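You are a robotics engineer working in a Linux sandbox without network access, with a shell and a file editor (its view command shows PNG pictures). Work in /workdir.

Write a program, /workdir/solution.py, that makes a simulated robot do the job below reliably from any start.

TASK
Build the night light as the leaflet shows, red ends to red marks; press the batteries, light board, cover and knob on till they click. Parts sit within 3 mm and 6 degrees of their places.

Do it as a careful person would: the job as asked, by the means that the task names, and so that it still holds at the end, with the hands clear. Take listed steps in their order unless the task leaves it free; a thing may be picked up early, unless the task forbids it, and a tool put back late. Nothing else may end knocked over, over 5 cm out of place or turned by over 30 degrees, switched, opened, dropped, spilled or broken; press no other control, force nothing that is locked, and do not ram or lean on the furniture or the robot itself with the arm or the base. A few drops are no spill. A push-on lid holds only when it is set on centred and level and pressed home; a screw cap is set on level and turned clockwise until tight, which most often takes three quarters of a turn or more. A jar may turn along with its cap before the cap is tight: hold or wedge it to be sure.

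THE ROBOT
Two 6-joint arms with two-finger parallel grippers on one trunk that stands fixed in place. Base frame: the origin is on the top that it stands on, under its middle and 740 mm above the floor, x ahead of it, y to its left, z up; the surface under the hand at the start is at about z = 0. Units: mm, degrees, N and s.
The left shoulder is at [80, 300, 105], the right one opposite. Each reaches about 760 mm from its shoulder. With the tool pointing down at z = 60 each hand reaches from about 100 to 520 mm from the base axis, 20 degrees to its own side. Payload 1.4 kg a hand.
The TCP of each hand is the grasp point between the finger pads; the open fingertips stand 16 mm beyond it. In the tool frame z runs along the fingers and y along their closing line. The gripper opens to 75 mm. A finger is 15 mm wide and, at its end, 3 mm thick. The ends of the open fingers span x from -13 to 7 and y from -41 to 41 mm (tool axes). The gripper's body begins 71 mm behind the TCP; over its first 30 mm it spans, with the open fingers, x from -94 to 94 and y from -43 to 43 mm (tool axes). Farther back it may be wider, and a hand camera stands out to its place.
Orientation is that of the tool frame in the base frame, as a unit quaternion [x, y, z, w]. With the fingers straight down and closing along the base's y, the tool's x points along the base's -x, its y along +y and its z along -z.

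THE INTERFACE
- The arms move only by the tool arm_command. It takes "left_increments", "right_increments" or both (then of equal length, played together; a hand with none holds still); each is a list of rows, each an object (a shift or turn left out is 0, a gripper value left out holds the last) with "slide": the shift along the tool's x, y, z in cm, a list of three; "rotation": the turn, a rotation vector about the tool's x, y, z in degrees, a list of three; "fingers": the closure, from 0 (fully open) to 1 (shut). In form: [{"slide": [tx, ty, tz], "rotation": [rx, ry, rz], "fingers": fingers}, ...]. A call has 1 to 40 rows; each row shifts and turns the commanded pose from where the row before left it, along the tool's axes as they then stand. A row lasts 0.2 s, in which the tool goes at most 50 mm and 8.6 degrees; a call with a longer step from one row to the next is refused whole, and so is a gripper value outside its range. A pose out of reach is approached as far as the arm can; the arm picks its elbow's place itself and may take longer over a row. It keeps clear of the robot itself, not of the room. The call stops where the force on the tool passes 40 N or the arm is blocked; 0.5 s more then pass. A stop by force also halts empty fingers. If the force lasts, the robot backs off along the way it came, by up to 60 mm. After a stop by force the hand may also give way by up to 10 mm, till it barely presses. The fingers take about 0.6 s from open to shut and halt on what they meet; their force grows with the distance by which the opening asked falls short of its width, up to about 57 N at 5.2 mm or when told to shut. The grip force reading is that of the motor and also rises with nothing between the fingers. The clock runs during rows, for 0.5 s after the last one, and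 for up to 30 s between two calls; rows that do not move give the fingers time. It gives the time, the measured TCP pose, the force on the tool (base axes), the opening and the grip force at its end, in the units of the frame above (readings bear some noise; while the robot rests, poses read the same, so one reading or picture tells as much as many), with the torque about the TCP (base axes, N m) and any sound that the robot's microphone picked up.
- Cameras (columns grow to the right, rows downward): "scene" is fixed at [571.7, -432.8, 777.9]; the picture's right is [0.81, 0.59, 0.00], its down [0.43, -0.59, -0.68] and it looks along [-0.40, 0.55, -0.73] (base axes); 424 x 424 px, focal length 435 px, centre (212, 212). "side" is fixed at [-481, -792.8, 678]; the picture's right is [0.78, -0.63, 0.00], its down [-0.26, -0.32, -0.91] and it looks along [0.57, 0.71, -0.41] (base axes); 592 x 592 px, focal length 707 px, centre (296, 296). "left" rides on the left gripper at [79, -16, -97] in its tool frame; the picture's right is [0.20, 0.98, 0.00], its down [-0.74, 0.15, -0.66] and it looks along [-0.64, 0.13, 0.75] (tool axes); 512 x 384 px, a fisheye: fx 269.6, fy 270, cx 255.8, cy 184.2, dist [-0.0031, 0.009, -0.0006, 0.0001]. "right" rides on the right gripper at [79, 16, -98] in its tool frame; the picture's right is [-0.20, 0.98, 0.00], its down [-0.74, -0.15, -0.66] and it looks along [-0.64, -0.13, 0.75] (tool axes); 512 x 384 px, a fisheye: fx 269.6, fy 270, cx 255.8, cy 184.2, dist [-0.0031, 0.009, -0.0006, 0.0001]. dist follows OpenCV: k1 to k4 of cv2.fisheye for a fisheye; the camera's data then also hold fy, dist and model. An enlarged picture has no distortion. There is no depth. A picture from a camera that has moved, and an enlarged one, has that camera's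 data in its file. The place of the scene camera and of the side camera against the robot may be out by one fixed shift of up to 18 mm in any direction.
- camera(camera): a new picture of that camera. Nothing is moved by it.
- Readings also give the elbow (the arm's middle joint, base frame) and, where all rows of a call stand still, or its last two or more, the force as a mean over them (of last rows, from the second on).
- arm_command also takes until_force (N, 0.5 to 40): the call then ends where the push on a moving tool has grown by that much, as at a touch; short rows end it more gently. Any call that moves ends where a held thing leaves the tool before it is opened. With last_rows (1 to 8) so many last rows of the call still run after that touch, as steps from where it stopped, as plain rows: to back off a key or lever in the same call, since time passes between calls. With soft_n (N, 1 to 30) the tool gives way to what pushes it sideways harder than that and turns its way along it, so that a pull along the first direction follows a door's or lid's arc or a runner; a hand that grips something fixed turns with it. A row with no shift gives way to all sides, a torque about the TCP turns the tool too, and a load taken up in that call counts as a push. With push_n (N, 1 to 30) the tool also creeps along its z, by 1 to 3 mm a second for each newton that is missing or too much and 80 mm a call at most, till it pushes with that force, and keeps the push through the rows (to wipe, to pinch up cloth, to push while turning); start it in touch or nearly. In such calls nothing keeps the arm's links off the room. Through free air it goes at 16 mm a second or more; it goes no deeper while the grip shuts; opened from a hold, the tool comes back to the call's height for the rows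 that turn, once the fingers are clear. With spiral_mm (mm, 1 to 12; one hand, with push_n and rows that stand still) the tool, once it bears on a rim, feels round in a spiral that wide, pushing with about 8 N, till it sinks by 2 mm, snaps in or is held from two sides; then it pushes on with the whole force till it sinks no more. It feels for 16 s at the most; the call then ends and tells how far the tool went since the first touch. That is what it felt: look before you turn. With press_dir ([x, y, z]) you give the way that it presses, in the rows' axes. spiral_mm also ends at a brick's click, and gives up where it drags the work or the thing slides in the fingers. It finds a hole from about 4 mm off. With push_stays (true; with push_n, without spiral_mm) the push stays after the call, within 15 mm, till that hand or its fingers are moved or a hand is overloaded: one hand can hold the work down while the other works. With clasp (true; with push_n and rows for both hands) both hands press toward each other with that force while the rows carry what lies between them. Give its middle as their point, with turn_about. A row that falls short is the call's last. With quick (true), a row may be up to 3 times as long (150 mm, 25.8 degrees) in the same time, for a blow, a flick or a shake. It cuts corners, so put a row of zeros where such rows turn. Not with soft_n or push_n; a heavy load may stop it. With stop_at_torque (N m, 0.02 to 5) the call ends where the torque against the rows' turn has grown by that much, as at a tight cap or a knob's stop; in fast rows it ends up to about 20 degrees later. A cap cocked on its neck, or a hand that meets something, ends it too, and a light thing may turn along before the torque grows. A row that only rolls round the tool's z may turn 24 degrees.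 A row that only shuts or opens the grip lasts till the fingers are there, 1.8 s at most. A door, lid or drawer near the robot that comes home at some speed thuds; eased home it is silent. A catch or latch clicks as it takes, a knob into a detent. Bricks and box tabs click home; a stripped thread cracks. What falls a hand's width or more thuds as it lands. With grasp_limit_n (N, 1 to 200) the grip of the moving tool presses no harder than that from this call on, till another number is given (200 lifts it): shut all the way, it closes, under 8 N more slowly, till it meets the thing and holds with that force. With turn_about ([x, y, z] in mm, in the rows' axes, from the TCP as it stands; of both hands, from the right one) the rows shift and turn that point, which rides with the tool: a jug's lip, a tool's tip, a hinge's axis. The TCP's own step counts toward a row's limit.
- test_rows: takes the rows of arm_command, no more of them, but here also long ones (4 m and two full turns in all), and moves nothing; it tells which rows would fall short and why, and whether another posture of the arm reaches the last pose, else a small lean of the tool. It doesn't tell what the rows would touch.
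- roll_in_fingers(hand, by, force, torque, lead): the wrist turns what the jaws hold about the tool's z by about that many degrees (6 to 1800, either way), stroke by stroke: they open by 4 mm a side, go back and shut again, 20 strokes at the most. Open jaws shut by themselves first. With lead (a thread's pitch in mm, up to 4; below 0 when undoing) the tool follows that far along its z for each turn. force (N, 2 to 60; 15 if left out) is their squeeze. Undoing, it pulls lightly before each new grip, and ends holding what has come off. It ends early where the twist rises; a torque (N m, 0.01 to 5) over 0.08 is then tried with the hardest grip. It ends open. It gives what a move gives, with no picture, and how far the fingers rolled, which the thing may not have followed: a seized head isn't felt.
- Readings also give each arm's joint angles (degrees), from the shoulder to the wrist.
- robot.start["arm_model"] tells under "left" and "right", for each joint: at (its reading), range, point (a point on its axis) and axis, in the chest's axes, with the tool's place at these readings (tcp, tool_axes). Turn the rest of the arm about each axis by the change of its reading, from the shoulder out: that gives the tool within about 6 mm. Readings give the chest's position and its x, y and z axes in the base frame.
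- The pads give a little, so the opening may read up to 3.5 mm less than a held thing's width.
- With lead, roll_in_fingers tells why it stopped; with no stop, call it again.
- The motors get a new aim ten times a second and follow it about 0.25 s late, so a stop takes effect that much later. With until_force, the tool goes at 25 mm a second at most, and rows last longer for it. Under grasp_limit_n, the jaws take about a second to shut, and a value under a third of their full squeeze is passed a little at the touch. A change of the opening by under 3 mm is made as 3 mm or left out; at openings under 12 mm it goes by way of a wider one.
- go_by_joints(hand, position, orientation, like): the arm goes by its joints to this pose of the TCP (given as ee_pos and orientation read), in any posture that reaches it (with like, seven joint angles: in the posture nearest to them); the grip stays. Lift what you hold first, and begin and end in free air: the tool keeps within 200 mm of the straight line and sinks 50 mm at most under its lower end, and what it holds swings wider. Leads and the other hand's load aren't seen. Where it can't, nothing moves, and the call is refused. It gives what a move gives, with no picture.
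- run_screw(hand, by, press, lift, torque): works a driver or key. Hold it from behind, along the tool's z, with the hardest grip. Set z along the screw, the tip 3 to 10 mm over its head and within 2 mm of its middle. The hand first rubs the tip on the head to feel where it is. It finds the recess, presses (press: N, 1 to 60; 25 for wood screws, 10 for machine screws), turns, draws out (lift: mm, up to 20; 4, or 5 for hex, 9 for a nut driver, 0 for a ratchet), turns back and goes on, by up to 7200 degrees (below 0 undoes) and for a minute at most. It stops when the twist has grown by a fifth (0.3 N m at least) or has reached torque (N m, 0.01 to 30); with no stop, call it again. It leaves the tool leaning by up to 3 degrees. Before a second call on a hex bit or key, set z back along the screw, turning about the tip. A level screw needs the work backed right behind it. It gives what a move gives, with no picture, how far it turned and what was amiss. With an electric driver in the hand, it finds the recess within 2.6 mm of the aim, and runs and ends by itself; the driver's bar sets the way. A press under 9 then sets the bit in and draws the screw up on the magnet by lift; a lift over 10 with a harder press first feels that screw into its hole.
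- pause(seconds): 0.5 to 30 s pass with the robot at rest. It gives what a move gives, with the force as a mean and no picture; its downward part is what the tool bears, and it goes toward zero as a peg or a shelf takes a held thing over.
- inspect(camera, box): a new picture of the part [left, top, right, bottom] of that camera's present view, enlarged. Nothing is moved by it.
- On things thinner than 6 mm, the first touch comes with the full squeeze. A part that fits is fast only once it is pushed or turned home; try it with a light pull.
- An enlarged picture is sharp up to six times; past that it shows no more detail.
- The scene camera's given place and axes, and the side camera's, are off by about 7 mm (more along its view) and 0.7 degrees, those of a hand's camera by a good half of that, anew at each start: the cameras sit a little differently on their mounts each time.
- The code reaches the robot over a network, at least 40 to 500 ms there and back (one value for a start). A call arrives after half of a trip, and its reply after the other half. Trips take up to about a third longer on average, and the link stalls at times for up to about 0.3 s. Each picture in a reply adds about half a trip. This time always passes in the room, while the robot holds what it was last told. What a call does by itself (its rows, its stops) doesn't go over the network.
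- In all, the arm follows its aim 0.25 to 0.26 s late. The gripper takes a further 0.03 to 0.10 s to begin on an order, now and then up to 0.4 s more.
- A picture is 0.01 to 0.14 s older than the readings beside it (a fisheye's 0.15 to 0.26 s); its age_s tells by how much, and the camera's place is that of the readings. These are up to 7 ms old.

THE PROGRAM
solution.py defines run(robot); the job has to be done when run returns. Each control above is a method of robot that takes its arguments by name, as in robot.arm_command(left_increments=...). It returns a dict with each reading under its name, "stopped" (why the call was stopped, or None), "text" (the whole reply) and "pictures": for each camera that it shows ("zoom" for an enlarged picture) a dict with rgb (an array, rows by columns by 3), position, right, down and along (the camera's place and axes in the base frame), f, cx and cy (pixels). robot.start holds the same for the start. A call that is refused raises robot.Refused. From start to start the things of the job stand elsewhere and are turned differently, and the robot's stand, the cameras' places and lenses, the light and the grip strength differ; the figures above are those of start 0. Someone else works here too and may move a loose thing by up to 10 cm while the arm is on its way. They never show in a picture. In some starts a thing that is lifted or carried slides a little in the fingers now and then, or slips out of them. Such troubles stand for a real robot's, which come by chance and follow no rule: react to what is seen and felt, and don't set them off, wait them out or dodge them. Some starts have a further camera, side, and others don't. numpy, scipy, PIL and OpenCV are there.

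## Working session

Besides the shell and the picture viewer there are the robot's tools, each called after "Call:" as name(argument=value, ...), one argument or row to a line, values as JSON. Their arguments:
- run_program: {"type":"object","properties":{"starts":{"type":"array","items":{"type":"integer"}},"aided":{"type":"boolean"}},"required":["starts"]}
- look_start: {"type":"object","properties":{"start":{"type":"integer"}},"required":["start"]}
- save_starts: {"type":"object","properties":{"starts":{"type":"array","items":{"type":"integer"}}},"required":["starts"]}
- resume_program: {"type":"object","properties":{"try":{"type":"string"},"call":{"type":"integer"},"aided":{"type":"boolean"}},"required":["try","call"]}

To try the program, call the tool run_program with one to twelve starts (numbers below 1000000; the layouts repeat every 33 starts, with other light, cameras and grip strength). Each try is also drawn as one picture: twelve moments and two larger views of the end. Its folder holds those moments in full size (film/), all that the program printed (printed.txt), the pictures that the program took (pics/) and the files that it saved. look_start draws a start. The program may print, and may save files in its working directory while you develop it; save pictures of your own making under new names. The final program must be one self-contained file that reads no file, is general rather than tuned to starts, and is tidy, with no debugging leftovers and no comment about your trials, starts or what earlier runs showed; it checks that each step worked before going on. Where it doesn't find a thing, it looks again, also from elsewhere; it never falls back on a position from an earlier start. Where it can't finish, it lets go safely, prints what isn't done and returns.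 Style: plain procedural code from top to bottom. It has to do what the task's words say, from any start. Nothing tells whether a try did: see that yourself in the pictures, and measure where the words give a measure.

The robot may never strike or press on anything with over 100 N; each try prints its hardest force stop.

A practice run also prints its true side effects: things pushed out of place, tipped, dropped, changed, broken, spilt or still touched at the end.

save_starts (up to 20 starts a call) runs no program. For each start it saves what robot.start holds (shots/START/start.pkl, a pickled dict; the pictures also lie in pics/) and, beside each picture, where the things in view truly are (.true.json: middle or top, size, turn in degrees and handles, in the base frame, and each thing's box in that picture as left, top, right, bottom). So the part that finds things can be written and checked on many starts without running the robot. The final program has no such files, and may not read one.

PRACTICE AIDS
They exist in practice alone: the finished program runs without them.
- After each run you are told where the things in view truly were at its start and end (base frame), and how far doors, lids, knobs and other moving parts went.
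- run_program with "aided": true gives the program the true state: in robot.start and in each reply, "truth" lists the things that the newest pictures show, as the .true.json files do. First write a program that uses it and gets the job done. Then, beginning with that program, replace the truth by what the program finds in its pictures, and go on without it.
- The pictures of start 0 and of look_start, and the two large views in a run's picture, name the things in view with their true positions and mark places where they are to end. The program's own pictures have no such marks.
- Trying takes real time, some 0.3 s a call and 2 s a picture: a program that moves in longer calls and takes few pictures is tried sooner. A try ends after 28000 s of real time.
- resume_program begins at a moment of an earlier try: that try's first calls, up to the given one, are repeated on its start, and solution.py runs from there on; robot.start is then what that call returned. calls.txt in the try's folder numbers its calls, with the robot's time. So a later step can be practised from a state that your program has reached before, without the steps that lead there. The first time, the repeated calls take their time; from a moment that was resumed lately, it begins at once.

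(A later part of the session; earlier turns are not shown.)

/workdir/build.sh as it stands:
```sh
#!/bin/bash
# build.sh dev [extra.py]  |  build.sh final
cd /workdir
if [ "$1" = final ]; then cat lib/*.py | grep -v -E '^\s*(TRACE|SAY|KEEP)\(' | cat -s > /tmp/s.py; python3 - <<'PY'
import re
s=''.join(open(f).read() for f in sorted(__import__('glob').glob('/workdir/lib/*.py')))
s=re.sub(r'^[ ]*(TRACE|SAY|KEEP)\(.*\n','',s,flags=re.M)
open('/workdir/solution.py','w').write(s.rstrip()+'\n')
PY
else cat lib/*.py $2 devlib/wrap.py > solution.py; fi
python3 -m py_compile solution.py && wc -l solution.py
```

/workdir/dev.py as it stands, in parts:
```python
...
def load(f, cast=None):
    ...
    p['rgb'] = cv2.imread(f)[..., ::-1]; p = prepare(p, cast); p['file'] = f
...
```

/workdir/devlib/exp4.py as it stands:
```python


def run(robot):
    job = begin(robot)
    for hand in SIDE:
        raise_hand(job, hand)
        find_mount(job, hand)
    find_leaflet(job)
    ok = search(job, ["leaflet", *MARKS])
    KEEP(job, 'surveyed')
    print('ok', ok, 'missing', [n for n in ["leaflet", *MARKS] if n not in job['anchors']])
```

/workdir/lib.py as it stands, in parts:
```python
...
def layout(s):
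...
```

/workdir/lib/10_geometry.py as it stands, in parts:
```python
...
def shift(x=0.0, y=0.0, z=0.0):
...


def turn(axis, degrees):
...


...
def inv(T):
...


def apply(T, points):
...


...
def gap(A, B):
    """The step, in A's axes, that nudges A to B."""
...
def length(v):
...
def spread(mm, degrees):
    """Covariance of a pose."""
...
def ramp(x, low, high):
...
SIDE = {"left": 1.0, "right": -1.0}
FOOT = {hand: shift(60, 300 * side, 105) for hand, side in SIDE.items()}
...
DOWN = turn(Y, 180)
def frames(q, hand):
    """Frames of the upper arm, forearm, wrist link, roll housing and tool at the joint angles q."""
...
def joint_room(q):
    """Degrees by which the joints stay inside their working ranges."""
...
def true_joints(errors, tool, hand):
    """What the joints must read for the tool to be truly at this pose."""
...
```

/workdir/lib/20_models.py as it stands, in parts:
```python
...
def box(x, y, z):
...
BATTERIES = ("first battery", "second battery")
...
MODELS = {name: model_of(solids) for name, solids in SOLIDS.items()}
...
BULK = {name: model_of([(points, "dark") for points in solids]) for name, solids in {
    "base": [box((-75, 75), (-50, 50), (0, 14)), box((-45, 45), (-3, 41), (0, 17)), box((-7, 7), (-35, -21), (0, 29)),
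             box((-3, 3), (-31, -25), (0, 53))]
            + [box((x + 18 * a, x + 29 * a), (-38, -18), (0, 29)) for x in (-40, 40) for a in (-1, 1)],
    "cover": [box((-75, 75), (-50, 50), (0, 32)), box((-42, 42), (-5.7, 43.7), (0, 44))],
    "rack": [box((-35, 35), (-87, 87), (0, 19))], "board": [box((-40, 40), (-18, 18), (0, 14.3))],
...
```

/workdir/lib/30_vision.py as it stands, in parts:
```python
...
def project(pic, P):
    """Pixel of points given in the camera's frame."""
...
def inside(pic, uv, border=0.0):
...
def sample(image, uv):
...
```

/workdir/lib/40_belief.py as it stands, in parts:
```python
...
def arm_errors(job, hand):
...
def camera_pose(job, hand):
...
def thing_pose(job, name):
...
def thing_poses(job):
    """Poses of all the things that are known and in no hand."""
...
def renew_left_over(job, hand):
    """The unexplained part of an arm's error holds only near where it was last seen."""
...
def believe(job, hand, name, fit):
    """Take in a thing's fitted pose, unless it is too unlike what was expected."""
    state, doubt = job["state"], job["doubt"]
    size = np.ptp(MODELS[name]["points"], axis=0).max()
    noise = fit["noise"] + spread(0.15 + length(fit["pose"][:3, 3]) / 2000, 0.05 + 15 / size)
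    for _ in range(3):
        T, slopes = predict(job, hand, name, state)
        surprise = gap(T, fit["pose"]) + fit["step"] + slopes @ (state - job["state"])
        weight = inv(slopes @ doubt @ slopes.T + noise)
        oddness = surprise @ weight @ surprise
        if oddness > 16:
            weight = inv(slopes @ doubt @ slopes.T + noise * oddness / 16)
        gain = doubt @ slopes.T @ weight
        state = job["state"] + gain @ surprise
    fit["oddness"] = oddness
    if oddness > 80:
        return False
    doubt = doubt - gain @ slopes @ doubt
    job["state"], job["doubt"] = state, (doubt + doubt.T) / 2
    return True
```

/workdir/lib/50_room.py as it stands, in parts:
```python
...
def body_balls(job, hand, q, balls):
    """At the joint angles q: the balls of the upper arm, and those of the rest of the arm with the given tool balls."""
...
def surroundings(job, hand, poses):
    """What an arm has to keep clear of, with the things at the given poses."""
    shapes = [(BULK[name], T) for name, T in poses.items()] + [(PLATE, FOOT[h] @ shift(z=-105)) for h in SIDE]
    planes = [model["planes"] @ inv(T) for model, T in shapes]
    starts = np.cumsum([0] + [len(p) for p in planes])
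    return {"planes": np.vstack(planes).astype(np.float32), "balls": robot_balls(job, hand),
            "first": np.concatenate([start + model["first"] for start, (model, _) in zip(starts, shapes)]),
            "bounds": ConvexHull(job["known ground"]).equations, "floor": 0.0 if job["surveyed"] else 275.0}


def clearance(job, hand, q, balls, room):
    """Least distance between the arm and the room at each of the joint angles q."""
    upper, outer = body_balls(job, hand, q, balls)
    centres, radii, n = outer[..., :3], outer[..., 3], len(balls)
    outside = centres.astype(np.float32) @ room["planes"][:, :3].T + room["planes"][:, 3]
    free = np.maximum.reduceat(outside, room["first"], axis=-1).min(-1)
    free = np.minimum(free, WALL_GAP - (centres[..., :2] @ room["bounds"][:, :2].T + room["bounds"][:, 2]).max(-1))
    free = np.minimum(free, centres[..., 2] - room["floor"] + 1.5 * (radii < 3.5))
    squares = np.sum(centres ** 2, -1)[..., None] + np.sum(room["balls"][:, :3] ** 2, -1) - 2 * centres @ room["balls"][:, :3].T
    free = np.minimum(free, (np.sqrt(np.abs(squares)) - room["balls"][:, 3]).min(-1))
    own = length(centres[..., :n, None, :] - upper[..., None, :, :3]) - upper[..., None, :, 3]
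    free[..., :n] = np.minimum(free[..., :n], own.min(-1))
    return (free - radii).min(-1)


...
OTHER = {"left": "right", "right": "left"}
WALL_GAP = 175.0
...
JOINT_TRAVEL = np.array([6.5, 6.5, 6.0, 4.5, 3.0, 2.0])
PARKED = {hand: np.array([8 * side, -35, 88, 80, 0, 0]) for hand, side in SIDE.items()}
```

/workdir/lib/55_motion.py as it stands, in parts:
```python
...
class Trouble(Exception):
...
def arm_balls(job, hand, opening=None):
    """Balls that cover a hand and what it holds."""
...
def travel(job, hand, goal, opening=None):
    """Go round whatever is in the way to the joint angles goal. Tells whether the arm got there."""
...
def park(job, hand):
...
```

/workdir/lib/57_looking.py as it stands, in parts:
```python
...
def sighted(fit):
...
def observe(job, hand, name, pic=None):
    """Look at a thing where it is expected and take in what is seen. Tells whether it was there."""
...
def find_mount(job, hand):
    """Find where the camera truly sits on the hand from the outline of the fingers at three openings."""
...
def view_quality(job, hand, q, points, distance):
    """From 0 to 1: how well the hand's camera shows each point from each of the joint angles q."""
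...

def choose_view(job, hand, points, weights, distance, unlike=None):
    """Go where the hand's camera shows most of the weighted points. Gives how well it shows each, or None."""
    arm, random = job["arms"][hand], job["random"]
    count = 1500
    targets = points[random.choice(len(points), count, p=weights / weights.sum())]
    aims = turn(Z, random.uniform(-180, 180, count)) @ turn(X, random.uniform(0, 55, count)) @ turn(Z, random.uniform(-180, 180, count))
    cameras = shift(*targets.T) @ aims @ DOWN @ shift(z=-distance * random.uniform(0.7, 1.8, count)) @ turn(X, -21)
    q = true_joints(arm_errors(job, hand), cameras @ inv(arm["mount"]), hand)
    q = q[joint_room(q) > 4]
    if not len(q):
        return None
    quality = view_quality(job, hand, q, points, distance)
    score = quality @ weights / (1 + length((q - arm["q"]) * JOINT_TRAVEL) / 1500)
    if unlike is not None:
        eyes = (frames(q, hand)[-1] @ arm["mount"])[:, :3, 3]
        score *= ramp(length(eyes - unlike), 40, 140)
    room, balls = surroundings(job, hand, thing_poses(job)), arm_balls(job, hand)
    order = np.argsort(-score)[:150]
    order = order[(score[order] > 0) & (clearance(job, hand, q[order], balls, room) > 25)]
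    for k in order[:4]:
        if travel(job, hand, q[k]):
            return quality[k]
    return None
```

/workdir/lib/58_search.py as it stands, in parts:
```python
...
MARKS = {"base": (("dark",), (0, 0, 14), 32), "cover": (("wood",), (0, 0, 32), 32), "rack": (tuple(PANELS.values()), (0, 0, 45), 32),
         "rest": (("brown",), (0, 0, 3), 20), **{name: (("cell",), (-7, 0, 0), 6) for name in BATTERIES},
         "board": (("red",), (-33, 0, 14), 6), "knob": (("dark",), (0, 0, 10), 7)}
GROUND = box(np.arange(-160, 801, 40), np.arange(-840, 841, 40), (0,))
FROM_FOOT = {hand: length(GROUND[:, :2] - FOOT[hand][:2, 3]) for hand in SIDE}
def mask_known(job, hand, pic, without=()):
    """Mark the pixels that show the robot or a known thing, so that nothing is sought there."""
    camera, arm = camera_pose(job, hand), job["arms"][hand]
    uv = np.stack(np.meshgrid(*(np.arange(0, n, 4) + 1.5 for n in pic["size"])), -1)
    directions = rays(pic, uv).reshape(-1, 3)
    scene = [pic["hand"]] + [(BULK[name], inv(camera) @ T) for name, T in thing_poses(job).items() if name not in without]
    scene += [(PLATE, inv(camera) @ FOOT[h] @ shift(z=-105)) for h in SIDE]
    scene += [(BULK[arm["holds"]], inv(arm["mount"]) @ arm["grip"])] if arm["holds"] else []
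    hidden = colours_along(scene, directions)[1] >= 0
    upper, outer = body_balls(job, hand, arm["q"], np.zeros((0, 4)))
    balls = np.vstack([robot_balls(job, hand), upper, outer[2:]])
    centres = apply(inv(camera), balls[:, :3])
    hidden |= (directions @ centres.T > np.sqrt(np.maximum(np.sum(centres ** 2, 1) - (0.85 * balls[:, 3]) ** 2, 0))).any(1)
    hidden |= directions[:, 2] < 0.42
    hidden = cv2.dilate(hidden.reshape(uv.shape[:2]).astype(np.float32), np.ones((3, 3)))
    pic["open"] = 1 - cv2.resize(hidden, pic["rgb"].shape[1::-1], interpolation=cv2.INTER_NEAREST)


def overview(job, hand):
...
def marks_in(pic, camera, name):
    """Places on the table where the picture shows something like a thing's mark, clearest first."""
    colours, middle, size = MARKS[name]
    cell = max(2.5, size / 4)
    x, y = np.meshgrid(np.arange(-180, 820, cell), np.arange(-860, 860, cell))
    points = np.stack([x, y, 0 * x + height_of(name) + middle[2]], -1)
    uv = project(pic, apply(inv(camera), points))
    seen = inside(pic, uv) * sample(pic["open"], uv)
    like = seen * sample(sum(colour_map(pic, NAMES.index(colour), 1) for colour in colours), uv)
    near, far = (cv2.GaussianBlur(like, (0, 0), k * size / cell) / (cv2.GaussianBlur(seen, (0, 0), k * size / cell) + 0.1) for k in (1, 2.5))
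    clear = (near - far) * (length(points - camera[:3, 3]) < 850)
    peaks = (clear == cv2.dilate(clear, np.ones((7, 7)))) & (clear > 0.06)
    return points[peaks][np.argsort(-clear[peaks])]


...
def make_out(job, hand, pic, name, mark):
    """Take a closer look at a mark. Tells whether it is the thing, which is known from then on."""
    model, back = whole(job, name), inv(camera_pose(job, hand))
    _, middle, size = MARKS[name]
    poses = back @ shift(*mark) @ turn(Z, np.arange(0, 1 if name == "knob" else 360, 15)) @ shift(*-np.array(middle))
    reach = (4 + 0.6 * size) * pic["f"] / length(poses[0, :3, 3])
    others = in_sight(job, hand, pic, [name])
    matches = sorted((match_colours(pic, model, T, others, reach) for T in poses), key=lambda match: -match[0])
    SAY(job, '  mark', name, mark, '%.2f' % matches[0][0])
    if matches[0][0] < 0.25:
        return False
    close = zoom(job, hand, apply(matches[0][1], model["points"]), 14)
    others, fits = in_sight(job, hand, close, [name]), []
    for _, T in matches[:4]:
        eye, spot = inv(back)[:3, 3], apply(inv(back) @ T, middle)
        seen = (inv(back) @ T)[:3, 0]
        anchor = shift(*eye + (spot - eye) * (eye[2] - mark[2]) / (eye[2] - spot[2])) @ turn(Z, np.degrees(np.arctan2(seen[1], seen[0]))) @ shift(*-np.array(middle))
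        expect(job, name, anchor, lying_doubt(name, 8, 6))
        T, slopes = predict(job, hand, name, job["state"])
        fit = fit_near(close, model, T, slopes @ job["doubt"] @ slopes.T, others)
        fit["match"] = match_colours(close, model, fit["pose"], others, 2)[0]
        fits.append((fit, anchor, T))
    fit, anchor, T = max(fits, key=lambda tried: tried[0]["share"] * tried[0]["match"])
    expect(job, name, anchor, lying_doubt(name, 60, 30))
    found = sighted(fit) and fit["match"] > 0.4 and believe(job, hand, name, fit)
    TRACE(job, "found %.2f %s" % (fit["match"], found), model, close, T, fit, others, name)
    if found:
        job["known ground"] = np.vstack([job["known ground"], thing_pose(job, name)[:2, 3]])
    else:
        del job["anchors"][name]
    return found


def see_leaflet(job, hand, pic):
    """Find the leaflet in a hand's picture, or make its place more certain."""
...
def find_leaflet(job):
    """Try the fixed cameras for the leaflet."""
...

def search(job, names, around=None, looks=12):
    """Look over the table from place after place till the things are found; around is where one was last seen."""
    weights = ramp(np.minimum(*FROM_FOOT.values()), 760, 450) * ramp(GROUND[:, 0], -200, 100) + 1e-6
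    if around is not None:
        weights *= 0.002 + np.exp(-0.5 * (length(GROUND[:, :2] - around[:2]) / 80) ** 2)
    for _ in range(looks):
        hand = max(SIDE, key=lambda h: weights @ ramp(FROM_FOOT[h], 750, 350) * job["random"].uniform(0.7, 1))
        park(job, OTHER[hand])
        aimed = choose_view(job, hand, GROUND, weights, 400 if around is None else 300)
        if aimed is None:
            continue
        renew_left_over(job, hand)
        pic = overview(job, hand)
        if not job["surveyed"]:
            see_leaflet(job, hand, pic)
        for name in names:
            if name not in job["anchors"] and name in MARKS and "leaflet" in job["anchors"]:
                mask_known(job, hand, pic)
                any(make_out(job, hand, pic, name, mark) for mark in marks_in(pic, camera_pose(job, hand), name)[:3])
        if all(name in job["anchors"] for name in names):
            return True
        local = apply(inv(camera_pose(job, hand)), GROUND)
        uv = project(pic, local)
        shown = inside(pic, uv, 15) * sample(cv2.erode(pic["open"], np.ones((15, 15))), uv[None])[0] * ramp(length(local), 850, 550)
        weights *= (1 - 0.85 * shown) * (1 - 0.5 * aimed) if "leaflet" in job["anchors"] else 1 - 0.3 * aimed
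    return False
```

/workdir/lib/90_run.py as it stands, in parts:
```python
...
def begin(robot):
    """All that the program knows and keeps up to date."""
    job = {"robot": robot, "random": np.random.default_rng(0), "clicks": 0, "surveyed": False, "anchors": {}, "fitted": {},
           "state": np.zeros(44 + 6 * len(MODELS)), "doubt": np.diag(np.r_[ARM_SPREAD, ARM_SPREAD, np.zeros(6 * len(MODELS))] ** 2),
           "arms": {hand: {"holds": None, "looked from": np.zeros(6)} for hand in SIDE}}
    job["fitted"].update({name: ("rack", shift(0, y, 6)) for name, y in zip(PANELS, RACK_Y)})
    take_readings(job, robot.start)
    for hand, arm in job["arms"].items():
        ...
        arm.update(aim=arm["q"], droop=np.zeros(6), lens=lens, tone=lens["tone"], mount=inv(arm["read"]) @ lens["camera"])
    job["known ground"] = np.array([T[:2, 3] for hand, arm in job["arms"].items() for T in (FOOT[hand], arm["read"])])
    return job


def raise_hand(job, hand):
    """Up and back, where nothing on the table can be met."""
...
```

```bash
cd /workdir; for s in 0 1; do cat runs/012_start$s/said.txt | cut -c1-130; echo; done; ls runs/012_start0/pics | grep png
```

```text
[4 7s]   #1 mount hand share 1.00 n 131 odd -1 moved [ 0.1  0.5  7.6  0.1 -0.  -0.2]
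[6 9s]   #2 mount hand share 1.00 n 152 odd -1 moved [-0.1 -0.   0.1 -0.   0.  -0.1]
[8 12s]   #3 mount hand share 1.00 n 80 odd -1 moved [ 0.2  0.  -0.3  0.  -0.  -0. ]
[12 20s]   #4 mount hand share 1.00 n 112 odd -1 moved [-3.8 -4.2  4.4  0.4  0.3 -0.3]
[14 22s]   #5 mount hand share 1.00 n 159 odd -1 moved [-0.  -0.   0.2  0.   0.  -0.1]
[16 24s]   #6 mount hand share 1.00 n 85 odd -1 moved [ 0.1  0.  -0.2 -0.  -0.  -0. ]
[17 24s]   leaflet scene 0.86 [599.4  33.9   5.9]
[21 38s]   leaflet left 0.20 [588.   -3.8  -3.4]
[21 38s]   mark base [132.  44.  14.] 0.34
[22 38s]   #7 found 0.35 False base share 0.95 n 177 odd -1 moved [-1.9 -7.   2.9 -1.9  0.9 -4.9]
[22 38s]   mark base [132. 212.  14.] 0.13
[22 38s]   mark base [ 548. -612.   14.] 0.08
[22 38s]   mark cover [-140. -212.   32.] 0.34
[23 38s]   #8 found 0.30 False cover share 0.26 n 38 odd -1 moved [-95.7   2.2  11.2  -1.4   7.5   0.1]
[23 38s]   mark cover [ 484. -692.   32.] 0.31
[24 38s]   #9 found 0.28 False cover share 0.15 n 36 odd -1 moved [  4.  -20.1   3.5 -19.8 -13.4  -4.2]
[24 38s]   mark cover [ 172. -716.   32.] 0.15
[24 38s]   mark rack [ 332. -132.   45.] 0.08
[24 38s]   mark rack [ 196. -628.   45.] 0.05
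[24 38s]   mark rack [-156. -236.   45.] 0.06
[24 38s]   mark rest [ 440. -670.    3.] 0.45
[25 38s]   #10 found 0.50 False rest share 0.40 n 35 odd -1 moved [ 3.6 11.4 -8.6 -1.8 -0.9 13.3]
[25 38s]   mark rest [185. -95.   3.] 0.34
[26 38s]   #11 found 0.38 False rest share 0.87 n 45 odd -1 moved [ 14.  -12.2  55.3   1.9  -5.9  -3.5]
[26 38s]   mark rest [-115. -160.    3.] 0.17
[26 38s]   mark board [102.5  72.5  14. ] 0.35
[27 38s]   #12 found 0.41 False board share 0.51 n 62 odd -1 moved [  5.2  16.7 -38.6   9.8   4.4  -3.8]
[27 38s]   mark board [202.5 252.5  14. ] 0.28
[28 -1s]   #13 found 0.38 False board share 0.94 n 98 odd -1 moved [  2.2  -4.8 -10.4   3.5  -0.7   7.3]
[28 -1s]   mark board [142.5  22.5  14. ] 0.19
[28 -1s]   mark knob [92.5 20.  10. ] 0.38
[29 -1s]   #14 found 0.36 False knob share 0.32 n 9 odd -1 moved [  4.6  21.6 -62.5  10.6   1.3   3.6]
[29 -1s]   mark knob [140.   87.5  10. ] 0.36
[30 -1s]   #15 found 0.35 False knob share 0.29 n 8 odd -1 moved [-0.9 -7.5  6.1 -1.5 -1.9  0.4]
[30 -1s]   mark knob [110. 310.  10.] 0.15
[32 51s]   leaflet left 0.87 [585.8  -4.4   5.1]
[32 51s]   mark base [196.  68.  14.] 0.17
[32 51s]   mark base [ 340. -604.   14.] 0.03
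[32 51s]   mark cover [380.  76.  32.] 0.60
[33 51s]   #16 found 0.64 True cover share 1.00 n 291 odd 2 moved [ 1.4  7.5 -4.7 -0.8 -0.5 -3.3]
[33 51s]   mark rack [ 300. -108.   45.] 0.63
[34 51s]   #17 found 0.77 True rack share 0.89 n 331 odd 1 moved [  5.3  -3.   -0.9   0.1   0.2 -15.1]
[34 51s]   mark rest [ 300. -625.    3.] 0.23
[34 51s]   mark first battery [367.5 337.5   7.6] 0.60
[35 51s]   #18 found 0.84 True first battery share 0.98 n 82 odd 68 moved [  3.3  17.1 -14.9  -0.7   4.3 -18.6]
[35 51s]   mark board [102.5  87.5  14. ] 0.40
[36 51s]   #19 found 0.42 False board share 0.40 n 53 odd -1 moved [ 0.5  3.3  1.1  0.1  0.2 11.3]
[36 51s]   mark board [142.5  37.5  14. ] 0.14
[36 51s]   mark board [222.5  32.5  14. ] 0.16
[36 51s]   mark knob [297.5 197.5  10. ] 0.58
[37 51s]   #20 found 0.89 True knob share 1.00 n 45 odd 12 moved [-1.6 -1.4  3.6  0.5  0.3 -2.4]

[4 7s]   #1 mount hand share 0.99 n 114 odd -1 moved [-1.2 -2.4 -1.5 -0.3 -0.1  0.2]
[6 8s]   #2 mount hand share 0.97 n 167 odd -1 moved [ 0.  -0.   0.1 -0.   0.1 -0. ]
[8 10s]   #3 mount hand share 1.00 n 85 odd -1 moved [ 0.2  0.  -0.3  0.  -0.1  0. ]
[12 17s]   #4 mount hand share 1.00 n 105 odd -1 moved [-2.8 -4.3  0.7  0.2 -0.5  0. ]
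[14 19s]   #5 mount hand share 0.99 n 159 odd -1 moved [-0.   0.   0.1  0.   0.   0. ]
[16 21s]   #6 mount hand share 1.00 n 85 odd -1 moved [ 0.2  0.  -0.3 -0.  -0.  -0. ]
[17 21s]   leaflet scene 0.86 [624.2 277.5  12.9]
[21 34s]   leaflet left 0.00 [624.2 277.5   0. ]
[21 34s]   mark base [ 612. -420.   14.] 0.08
[21 34s]   mark base [172. 156.  14.] 0.11
[21 34s]   mark base [ 420. -740.   14.] 0.10
[21 34s]   mark cover [-116. -196.   32.] 0.33
[22 34s]   #7 found 0.28 False cover share 0.24 n 38 odd -1 moved [-121.2  -27.1   -9.3   -4.2    5.1   18.4]
[22 34s]   mark cover [ 244. -740.   32.] 0.32
[23 34s]   #8 found 0.32 False cover share 0.18 n 49 odd -1 moved [-18.4  26.1  15.1   7.6   2.   13.2]
[23 34s]   mark cover [ 556. -484.   32.] 0.24
[23 34s]   mark rack [ 260. -436.   45.] 0.07
[23 34s]   mark rack [-124. -228.   45.] 0.05
[23 34s]   mark rack [ 500. -428.   45.] 0.11
[23 34s]   mark rest [ 465. -435.    3.] 0.44
[24 34s]   #9 found 0.43 False rest share 0.21 n 21 odd -1 moved [-4.7 -4.1 -0.5  0.  -0.2  2.3]
[24 34s]   mark rest [135.  20.   3.] 0.41
[25 34s]   #10 found 0.57 True rest share 0.61 n 63 odd 12 moved [-0.4 -3.7 -6.8 12.6 -0.6 -3.6]
[25 34s]   mark first battery [170.   57.5   7.6] 0.16
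[25 34s]   mark first battery [200.  140.    7.6] 0.17
[25 34s]   mark first battery [185.   90.    7.6] 0.09
[25 34s]   mark second battery [170.   57.5   7.6] 0.16
[25 34s]   mark second battery [200.  140.    7.6] 0.17
[25 34s]   mark second battery [185.   90.    7.6] 0.09
[25 34s]   mark board [217.5 310.   14. ] 0.31
[26 34s]   #11 found 0.27 False board share 0.42 n 15 odd -1 moved [ 1.   3.9  0.1  0.1  0.1 12.9]
[26 34s]   mark board [222.5  97.5  14. ] 0.07
[26 34s]   mark knob [222.5 132.5  10. ] 0.56
[27 34s]   #12 found 0.50 False knob share 0.12 n 3 odd -1 moved [-8.8  0.1  0.3 -0.1 -0.2  0.3]
[27 34s]   mark knob [ 140.  -217.5   10. ] 0.35
[28 -1s]   #13 found 0.35 False knob share 0.33 n 17 odd -1 moved [ 1.1  1.9 -3.   0.7  0.1  3.5]
[28 -1s]   mark knob [ 135. -275.   10.] 0.48
[29 -1s]   #14 found 0.44 False knob share 0.18 n 9 odd -1 moved [-2.2  0.4  5.3 -0.5  0.1  0.3]

000_left.png
000_right.png
000_scene.png
000_side.png
005_zoom.png
007_zoom.png
010_zoom.png
015_zoom.png
017_zoom.png
020_zoom.png
021_scene.png
027_left.png
028_zoom.png
029_zoom.png
030_zoom.png
031_zoom.png
033_zoom.png
034_zoom.png
035_zoom.png
036_zoom.png
037_zoom.png
040_left.png
041_zoom.png
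042_zoom.png
043_zoom.png
045_zoom.png
046_zoom.png
```

```bash
cd /workdir; rm -f v/*.png; python3 mont.py v/m.png 3 512 runs/012_start0/pics/027_left.png runs/012_start0/pics/040_left.png runs/012_start0/t007.jpg runs/012_start0/t013.jpg runs/012_start0/t018.jpg runs/012_start1/pics/027_left.png
cat >> lib.py <<'E'
def SAY(job, *a): print(*a)
def TRACE(*a): pass
def KEEP(*a): pass
def load_job(run, tag):
    L = pickle.load(open(f'/workdir/runs/{run}/log.pkl', 'rb'))
    key = [k for k in L['jobs'] if tag == k[0] or tag == k[1]][0]
    return pickle.loads(L['jobs'][key]), L
E
python3 - <<'E'
from lib import *
job,L=load_job('012_start1','surveyed')
job['arms']['left']['q']=PARKED['left']; job['arms']['right']['q']=PARKED['right']
hand='left'; arm=job['arms'][hand]; random=job['random']
weights = ramp(np.minimum(*FROM_FOOT.values()), 760, 450) * ramp(GROUND[:, 0], -200, 100) + 1e-6
points=GROUND; distance=400; count=1500
targets = points[random.choice(len(points), count, p=weights / weights.sum())]
aims = turn(Z, random.uniform(-180, 180, count)) @ turn(X, random.uniform(0, 55, count)) @ turn(Z, random.uniform(-180, 180, count))
cameras = shift(*targets.T) @ aims @ DOWN @ shift(z=-distance * random.uniform(0.7, 1.8, count)) @ turn(X, -21)
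q = true_joints(arm_errors(job, hand), cameras @ inv(arm["mount"]), hand)
q = q[joint_room(q) > 4]; print(len(q))
room, balls = surroundings(job, hand, thing_poses(job)), arm_balls(job, hand)
c=clearance(job,hand,q,balls,room); print((c>25).sum(), clearance(job,hand,PARKED[hand][None],balls,room))
print(frames(PARKED[hand],hand)[-1])
E
```

```text
43
1 [-24.13]
[[ -0.68  -0.14   0.72 232.22]
 [ -0.09   0.99   0.1  324.2 ]
 [ -0.73   0.    -0.68 320.53]
 [  0.     0.     0.     1.  ]]
```

View /workdir/v/m.png

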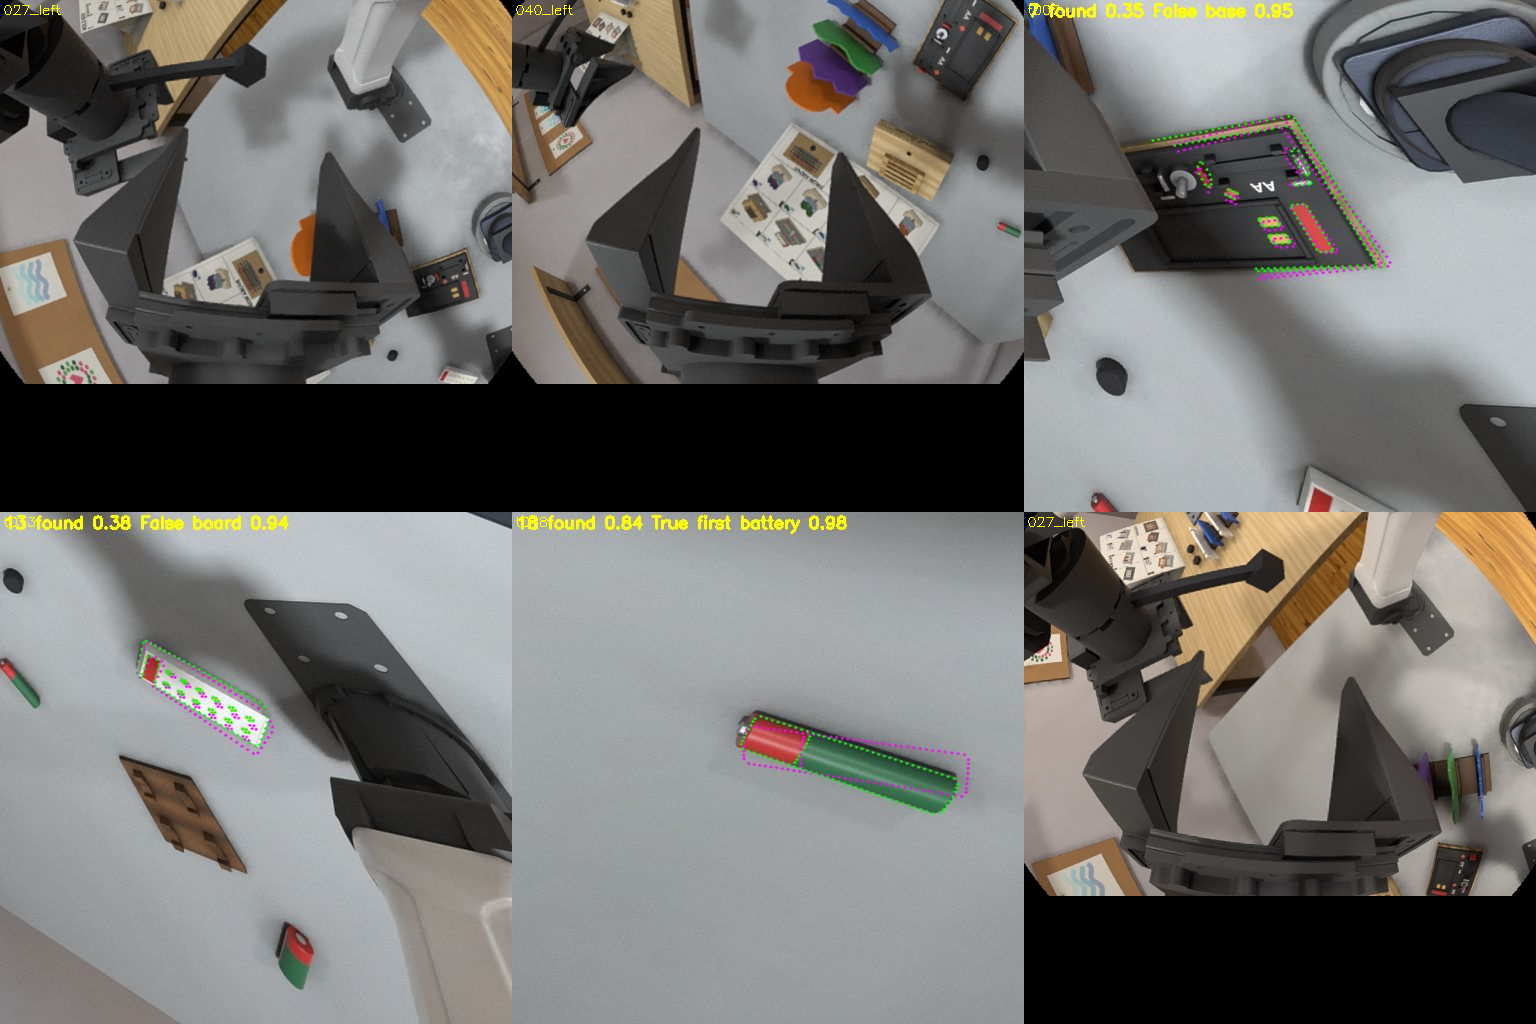

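```bash
cd /workdir; cat > ed.py <<'E'
import os
os.chdir('/workdir')
def sub(f,a,b,n=1):
    f = f if '/' in f else [os.path.join('lib',x) for x in sorted(os.listdir('lib')) if x.startswith(f)][0]
    s=open(f).read(); assert s.count(a)>=1,(f,a); open(f,'w').write(s.replace(a,b) if n==0 else s.replace(a,b,n))
def cut(f,start,end,new):
    """replace from the line starting with `start` up to (not incl.) the one starting with `end` (None: file end)"""
    f = f if '/' in f else [os.path.join('lib',x) for x in sorted(os.listdir('lib')) if x.startswith(f)][0]
    s=open(f).read(); i=s.index(start); j=len(s) if end is None else s.index(end,i+1)
    open(f,'w').write(s[:i]+new+s[j:])
E
python3 - <<'E'
from ed import *
sub('40','''    size = np.ptp(MODELS[name]["points"], axis=0).max()
    noise = fit["noise"] + spread(0.15 + length(fit["pose"][:3, 3]) / 2000, 0.05 + 15 / size)''','''    size, eye = np.ptp(MODELS[name]["points"], axis=0).max(), inv(fit["pose"])[:3, 3]
    depth = np.r_[eye, 0, 0, 0] * (0.3 + length(eye) / 500) / size
    noise = fit["noise"] + np.outer(depth, depth) + spread(0.15 + length(eye) / 2000, 0.05 + (10 + length(eye) / 10) / size)''')
sub('50','''"floor": 0.0 if job["surveyed"] else 275.0}''','''"floor": floor}''')
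sub('50','''    starts = np.cumsum''','''    unknown = [name for name in BULK if name not in (*thing_poses(job), "rest", *(arm["holds"] for arm in job["arms"].values()))]
    floor = max([BULK[name]["points"][:, 2].max() + 8 for name in unknown], default=0.0)
    starts = np.cumsum''')
sub('50','''centres[..., 2] - room["floor"] + 1.5 * (radii < 3.5))''','''centres[..., 2] - np.minimum(room["floor"], 140 + np.maximum(centres[..., 0] - 60, 0)) + 1.5 * (radii < 3.5))''')
cut('57','def choose_view','\n\n\n' if False else None,'''def choose_view(job, hand, points, weights, distance, unlike=None):
    """Go where the hand's camera shows most of the weighted points. Gives how well it shows each, or None."""
    arm, random = job["arms"][hand], job["random"]
    count = 5000
    targets = points[random.choice(len(points), count, p=weights / weights.sum())]
    aims = turn(Z, random.uniform(-180, 180, count)) @ turn(X, random.uniform(0, 55, count)) @ turn(Z, random.uniform(-180, 180, count))
    cameras = shift(*targets.T) @ aims @ DOWN @ shift(z=-distance * random.uniform(0.7, 1.8, count)) @ turn(X, -21)
    q = np.vstack([true_joints(arm_errors(job, hand), cameras @ inv(arm["mount"]), hand),
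                   random.uniform((-110, -55, 40, 20, -35, -100), (110, 45, 140, 84, 35, 100), (count, 6))])
    q = q[joint_room(q) > 4]
    score = view_quality(job, hand, q, targets[:150], distance).mean(1) / (1 + length((q - arm["q"]) * JOINT_TRAVEL) / 1500)
    if unlike is not None:
        eyes = (frames(q, hand)[-1] @ arm["mount"])[:, :3, 3]
        score *= ramp(length(eyes - unlike), 40, 140)
    room, balls = surroundings(job, hand, thing_poses(job)), arm_balls(job, hand)
    order, tries = np.argsort(-score)[:min(1500, np.count_nonzero(score))], 0
    for some in np.split(order, range(100, len(order), 100)):
        for k in some[clearance(job, hand, q[some], balls, room) > 25][:2]:
            if travel(job, hand, q[k]):
                return view_quality(job, hand, q[k][None], points, distance)[0]
            tries += 1
        if tries > 4:
            break
    return None


''')
sub('58','directions[:, 2] < 0.42','directions[:, 2] < 0.55')
sub('58','''    found = sighted(fit) and fit["match"] > 0.4 and believe(job, hand, name, fit)''','''    found = sighted(fit) and fit["share"] > 0.7 and fit["match"] > 0.3 and believe(job, hand, name, fit)''')
sub('58','''        if not job["surveyed"]:
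            see_leaflet(job, hand, pic)''','''        if "leaflet" in names:
            see_leaflet(job, hand, pic)''')
sub('58','''            if name not in job["anchors"] and name in MARKS and "leaflet" in job["anchors"]:''','''            if name not in job["anchors"] and name in MARKS and all(other in thing_poses(job) for other in ("leaflet", *AFTER.get(name, ()))):''')
sub('58','''GROUND = box''','''# These have to be known first, as they show the same colours.
AFTER = {"rest": ("rack",), "board": ("base",), "knob": ("base",), **{name: ("rack",) for name in BATTERIES}}
GROUND = box''')
sub('90','"surveyed": False, ','')
E
python3 - <<'E'
from lib import *
job,L=load_job('012_start1','surveyed')
job['arms']['left']['q']=PARKED['left']; job['arms']['right']['q']=PARKED['right']
for hand in SIDE:
    room, balls = surroundings(job, hand, thing_poses(job)), arm_balls(job, hand)
    print(room['floor'], clearance(job,hand,PARKED[hand][None],balls,room))
    u,o=body_balls(job,hand,PARKED[hand],balls)
    w=WALL_GAP-(o[:,:2]@room['bounds'][:,:2].T+room['bounds'][:,2]).max(-1)-o[:,3]
    print(w.min(), o[w.argmin()])
E
```

```text
137.0 [-24.13]
-24.129163317887077 [-91.13 276.75 372.    48.  ]
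137.0 [-25.12]
-25.122744307709013 [ -92.12 -278.62  365.22   48.  ]
```

```bash
cd /workdir; python3 - <<'E'
from lib import *
print([int(np.degrees(np.arctan2(*layout(s)['rest'][1::-1,0]))) for s in range(33) if 'rest' in layout(s)])
E
python3 - <<'E'
from ed import *
sub('90','''    job["known ground"] = np.array([T[:2, 3] for hand, arm in job["arms"].items() for T in (FOOT[hand], arm["read"])])''','''    job["known ground"] = np.array([T[:2, 3] for hand, arm in job["arms"].items()
                                    for T in (FOOT[hand], FOOT[hand] @ shift(-70, -30 * SIDE[hand]), arm["read"])])''')
E
./build.sh dev devlib/exp4.py
cat > chk.py <<'E'
"""chk.py RUNGLOB: compare the surveyed poses with the truth"""
from lib import *
for d in sorted(glob.glob(f'runs/{sys.argv[1]}*'), key=lambda d:int(d.split('start')[1])):
    s=int(d.split('start')[1]); job,L=load_job(d[5:],'surveyed'); T=layout(s); out=[]
    P=thing_poses(job)
    for n in ['leaflet',*MARKS]:
        if n not in P: out.append(n[:3]+':MISSING'); continue
        c=[T[k] for k in (BATTERIES if n in BATTERIES else [n]) if k in T]
        if not c: out.append(n[:3]+':?'); continue
        g=min((gap(t,P[n]) for t in c),key=lambda g:length(g[:3]))
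        out.append('%s:%.0f/%.0f'%(n[:3],length(g[:3]),0 if n=='knob' else abs(g[5]) if n not in('rest',) else min(abs(g[5]),180-abs(g[5]))))
    print(s,' '.join(out),'looks',sum(e[0]=='camera' for e in L['log']),'calls',len(L['log']))
E
```

```text
[0, 0, 0, -45, 0, 0, 0, 0, 45, 0, 0, 0, 0, 16, 0, -45, 0, 0, -21, 0, 0, 0, 0, 0, 0, 0, 0, 0, 0, 45, 0, 1, 0]
1455 solution.py
```

Call:
run_program(
  starts=[0,1,2],
)

```text
start 0: the program ran to its end; ended at 56 s after 34 calls; force stops 0; side effects: none; picture: runs/013_start0/film.png
truly, at the start (base frame, mm): lamp base middle [151.0, 56.0, 27.0], turned -4.0 degrees; wave panel middle [187.0, -81.0, 31.0], turned -106.0 degrees; hill panel middle [231.0, -93.0, 43.0], turned -106.0 degrees; mountain panel middle [275.0, -106.0, 56.0], turned -106.0 degrees; sun panel middle [318.0, -118.0, 70.0], turned -106.0 degrees; battery middle [368.0, 323.0, 7.0], turned -68.0 degrees; battery middle [228.0, 531.0, 7.0], turned -123.0 degrees; light board middle [171.0, 288.0, 8.0], turned 144.0 degrees; slotted cover middle [390.0, 78.0, 22.0], turned -78.0 degrees; dimmer knob middle [297.0, 187.0, 9.0], turned -89.0 degrees; battery rest middle [260.0, 430.0, 7.0], turned 0.0 degrees; panel rack middle [253.0, -99.0, 10.0], turned -106.0 degrees; leaflet middle [591.0, 16.0, 133.0], turned -87.0 degrees
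truly, at the end (base frame, mm): lamp base middle [151.0, 56.0, 27.0], turned -4.0 degrees; wave panel middle [187.0, -81.0, 31.0], turned -106.0 degrees; hill panel middle [231.0, -93.0, 43.0], turned -106.0 degrees; mountain panel middle [275.0, -106.0, 56.0], turned -106.0 degrees; sun panel middle [318.0, -118.0, 70.0], turned -106.0 degrees; battery middle [368.0, 323.0, 7.0], turned -68.0 degrees; battery middle [228.0, 531.0, 7.0], turned -123.0 degrees; light board middle [171.0, 288.0, 8.0], turned 144.0 degrees; slotted cover middle [390.0, 78.0, 22.0], turned -78.0 degrees; dimmer knob middle [297.0, 187.0, 9.0], turned -89.0 degrees; battery rest middle [260.0, 430.0, 7.0], turned 0.0 degrees; panel rack middle [253.0, -99.0, 10.0], turned -106.0 degrees
ok True missing []
calls 34 cpu 12

start 1: the program ran to its end; ended at 115 s after 51 calls; force stops 0; side effects: none; picture: runs/013_start1/film.png
truly, at the start (base frame, mm): lamp base middle [245.0, 211.0, 27.0], turned -122.0 degrees; wave panel middle [112.0, 23.0, 31.0], turned -110.0 degrees; hill panel middle [156.0, 7.0, 43.0], turned -110.0 degrees; mountain panel middle [199.0, -9.0, 56.0], turned -110.0 degrees; sun panel middle [241.0, -24.0, 70.0], turned -110.0 degrees; battery middle [53.0, 536.0, 7.0], turned 50.0 degrees; battery middle [380.0, 751.0, 7.0], turned 101.0 degrees; light board middle [222.0, 375.0, 8.0], turned 76.0 degrees; slotted cover middle [439.0, 253.0, 22.0], turned 89.0 degrees; dimmer knob middle [306.0, 489.0, 9.0], turned 115.0 degrees; leaflet middle [613.0, 278.0, 133.0], turned -92.0 degrees; battery rest middle [260.0, 630.0, 7.0], turned 0.0 degrees; panel rack middle [177.0, -1.0, 10.0], turned -110.0 degrees
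truly, at the end (base frame, mm): lamp base middle [245.0, 211.0, 27.0], turned -122.0 degrees; wave panel middle [112.0, 23.0, 31.0], turned -110.0 degrees; hill panel middle [156.0, 7.0, 43.0], turned -110.0 degrees; mountain panel middle [199.0, -9.0, 56.0], turned -110.0 degrees; sun panel middle [241.0, -24.0, 70.0], turned -110.0 degrees; battery middle [53.0, 536.0, 7.0], turned 50.0 degrees; battery middle [380.0, 751.0, 7.0], turned 101.0 degrees; light board middle [222.0, 375.0, 8.0], turned 76.0 degrees; slotted cover middle [439.0, 253.0, 22.0], turned 89.0 degrees; dimmer knob middle [306.0, 489.0, 9.0], turned 115.0 degrees; panel rack middle [177.0, -1.0, 10.0], turned -110.0 degrees; leaflet middle [613.0, 278.0, 133.0], turned -92.0 degrees; battery rest middle [260.0, 630.0, 7.0], turned 0.0 degrees
ok False missing ['rack', 'rest', 'first battery', 'second battery']
calls 51 cpu 23

start 2: the program ran to its end; ended at 123 s after 51 calls; force stops 0; side effects: none; picture: runs/013_start2/film.png
truly, at the start (base frame, mm): lamp base middle [181.0, 212.0, 27.0], turned -97.0 degrees; wave panel middle [119.0, 11.0, 31.0], turned -81.0 degrees; hill panel middle [164.0, 18.0, 43.0], turned -81.0 degrees; mountain panel middle [210.0, 25.0, 56.0], turned -81.0 degrees; sun panel middle [254.0, 31.0, 70.0], turned -81.0 degrees; battery middle [113.0, 442.0, 7.0], turned 166.0 degrees; battery middle [95.0, 543.0, 7.0], turned -24.0 degrees; light board middle [480.0, 538.0, 8.0], turned -28.0 degrees; slotted cover middle [351.0, 318.0, 22.0], turned -83.0 degrees; dimmer knob middle [270.0, 755.0, 9.0], turned 109.0 degrees; leaflet middle [585.0, 206.0, 133.0], turned -91.0 degrees; panel rack middle [187.0, 21.0, 10.0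], turned -81.0 degrees; battery rest middle [260.0, 630.0, 7.0], turned 0.0 degrees
truly, at the end (base frame, mm): lamp base middle [181.0, 212.0, 27.0], turned -97.0 degrees; wave panel middle [119.0, 11.0, 31.0], turned -81.0 degrees; hill panel middle [164.0, 18.0, 43.0], turned -81.0 degrees; mountain panel middle [210.0, 25.0, 56.0], turned -81.0 degrees; sun panel middle [254.0, 31.0, 70.0], turned -81.0 degrees; battery middle [113.0, 442.0, 7.0], turned 166.0 degrees; battery middle [95.0, 543.0, 7.0], turned -24.0 degrees; light board middle [480.0, 538.0, 8.0], turned -28.0 degrees; slotted cover middle [351.0, 318.0, 22.0], turned -83.0 degrees; dimmer knob middle [270.0, 755.0, 9.0], turned 109.0 degrees; leaflet middle [585.0, 206.0, 133.0], turned -91.0 degrees; battery rest middle [260.0, 630.0, 7.0], turned 0.0 degrees
ok False missing ['base', 'rack', 'rest', 'first battery', 'second battery', 'board', 'knob']
calls 51 cpu 27
```

```bash
cd /workdir; python3 chk.py 013; for s in 1 2; do grep -E "rack|base" runs/013_start$s/said.txt | grep -E "found|0\.[3-9][0-9]$" | cut -c1-120; echo; done; rm -f v/*.png; python3 mont.py v/m.png 6 300 $(ls runs/013_start2/pics/*{left,right}.png | grep -v 000_ | sort)
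```

```text
0 lea:15/2 bas:4/2 cov:9/1 rac:9/1 res:10/1 fir:8/1 sec:12/1 boa:5/1 kno:6/0 looks 4 calls 35
1 lea:5/2 bas:4/1 cov:3/1 rac:MISSING res:MISSING fir:MISSING sec:MISSING boa:3/0 kno:3/0 looks 13 calls 52
2 lea:8/0 bas:MISSING cov:3/0 rac:MISSING res:MISSING fir:MISSING sec:MISSING boa:MISSING kno:MISSING looks 13 calls 52
[32 62s]   mark base [244. 204.  14.] 0.35
[33 62s]   #9 found 0.48 True base share 0.86 n 346 odd 1 moved [ -9.8  -9.4  -2.8   0.6  -0.1 -17.1]

[43 84s]   #12 found 0.30 False base share 0.95 n 418 odd -1 moved [-10.6 -17.9   2.7  -0.1   0.  -21.4]
```

View /workdir/v/m.png

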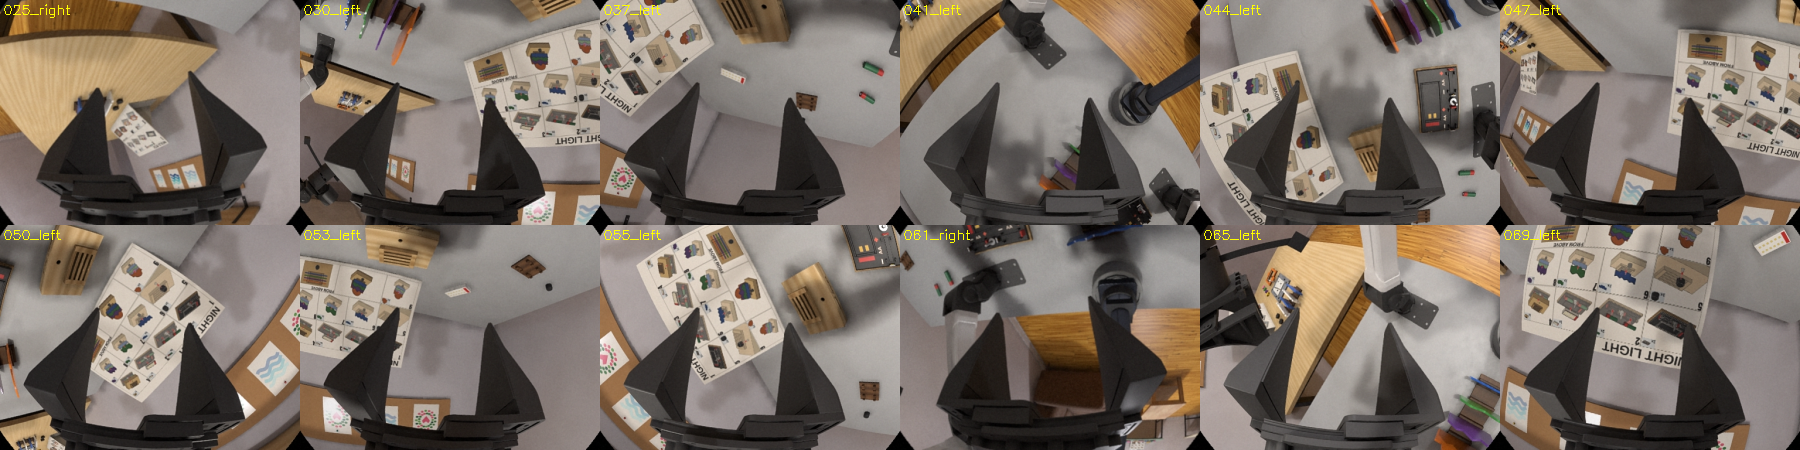

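```bash
cd /workdir; python3 - <<'E'
from ed import *
cut('58','# These have to be known first','GROUND = box','')
sub('58','''    return points[peaks][np.argsort(-clear[peaks])]''','''    order = np.argsort(-clear[peaks])[:4]
    return list(zip(points[peaks][order], clear[peaks][order]))''')
sub('58','clearest first."""','and how clearly; clearest first."""')
sub('58','if matches[0][0] < 0.25:','if matches[0][0] < 0.2:')
sub('58','fit["match"] > 0.3 and','fit["match"] > 0.2 and')
sub('58','''    clear = (near - far) * (length(points - camera[:3, 3]) < 850)''','''    clear = (near - far) * (length(points - camera[:3, 3]) < 800)''')
cut('58','def search(',None,'''def around(spot, radius):
    return np.exp(-0.5 * (length(GROUND[:, :2] - spot[:2]) / radius) ** 2)


def likely_ground(job):
    """Weights for where things may lie: within reach, and in front of the leaflet."""
    weights = ramp(np.minimum(*FROM_FOOT.values()), 760, 450) * ramp(GROUND[:, 0], -200, 100)
    if "leaflet" in job["anchors"]:
        leaflet = thing_pose(job, "leaflet")
        x, y, _ = apply(inv(leaflet), GROUND).T
        weights *= (0.03 + around(apply(leaflet, (0, -330, 0)), 280)) * ((np.abs(x) > 220) | (y < -110))
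    return weights + 1e-6


def search(job, names, last_seen=None, looks=20):
    """Look over the table from place after place till the things are found. Tells whether they were."""
    weights = {name: likely_ground(job) * (1 if last_seen is None else 0.003 + around(last_seen, 80)) for name in names}
    for _ in range(looks):
        missing = [name for name in names if name not in job["anchors"]]
        if not missing:
            break
        wanted = sum(weights[name] / weights[name].sum() for name in missing)
        hand = max(SIDE, key=lambda h: wanted @ ramp(FROM_FOOT[h], 750, 300) * job["random"].uniform(0.6, 1))
        park(job, OTHER[hand])
        aimed = choose_view(job, hand, GROUND, wanted, 400 if last_seen is None else 300)
        if aimed is None:
            continue
        renew_left_over(job, hand)
        pic = overview(job, hand)
        for name in missing:
            weights[name] *= 1 - 0.4 * aimed
            if name == "leaflet":
                see_leaflet(job, hand, pic)
                continue
            mask_known(job, hand, pic)
            local, size = apply(inv(camera_pose(job, hand)), GROUND), 10 + MARKS[name][2]
            uv = project(pic, local)
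            shown = inside(pic, uv, size) * sample(cv2.erode(pic["open"], np.ones((size, size))), uv[None])[0]
            weights[name] *= 1 - 0.8 * shown * ramp(length(local), 800, 500)
            for mark, clear in marks_in(pic, camera_pose(job, hand), name):
                if make_out(job, hand, pic, name, mark):
                    break
                weights[name] *= 1 + 5 * ramp(clear, 0.05, 0.2) * around(mark, 60)
    return all(name in job["anchors"] for name in names)


def look_at(job, hand, name, distance=230, unlike=None):
    """Go where the hand's camera shows a known thing, and observe it."""
    points = MODELS[name]["points"]
    corners = apply(thing_pose(job, name), box(*zip(points.min(0), points.max(0))))
    if choose_view(job, hand, corners, np.ones(8), distance, unlike) is None:
        return False
    if name == "leaflet":
        renew_left_over(job, hand)
        return see_leaflet(job, hand, overview(job, hand))
    return observe(job, hand, name)


def nearer_hand(T):
    return "left" if T[1, 3] > 0 else "right"


def survey(job):
    """Find all the things on the table."""
    find_leaflet(job)
    if not search(job, ["leaflet"]):
        raise Trouble("the leaflet was not found")
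    search(job, [name for name in MARKS if name != "rest"])
    search(job, ["rest"], looks=4)
    any(look_at(job, nearer_hand(thing_pose(job, "leaflet")), "leaflet", 450) for _ in range(3))


''')
E
cat > devlib/exp4.py <<'E'


def run(robot):
    job = begin(robot)
    for hand in SIDE:
        raise_hand(job, hand)
        find_mount(job, hand)
    survey(job)
    KEEP(job, 'surveyed')
E
./build.sh dev devlib/exp4.py
```

```text
1496 solution.py
```

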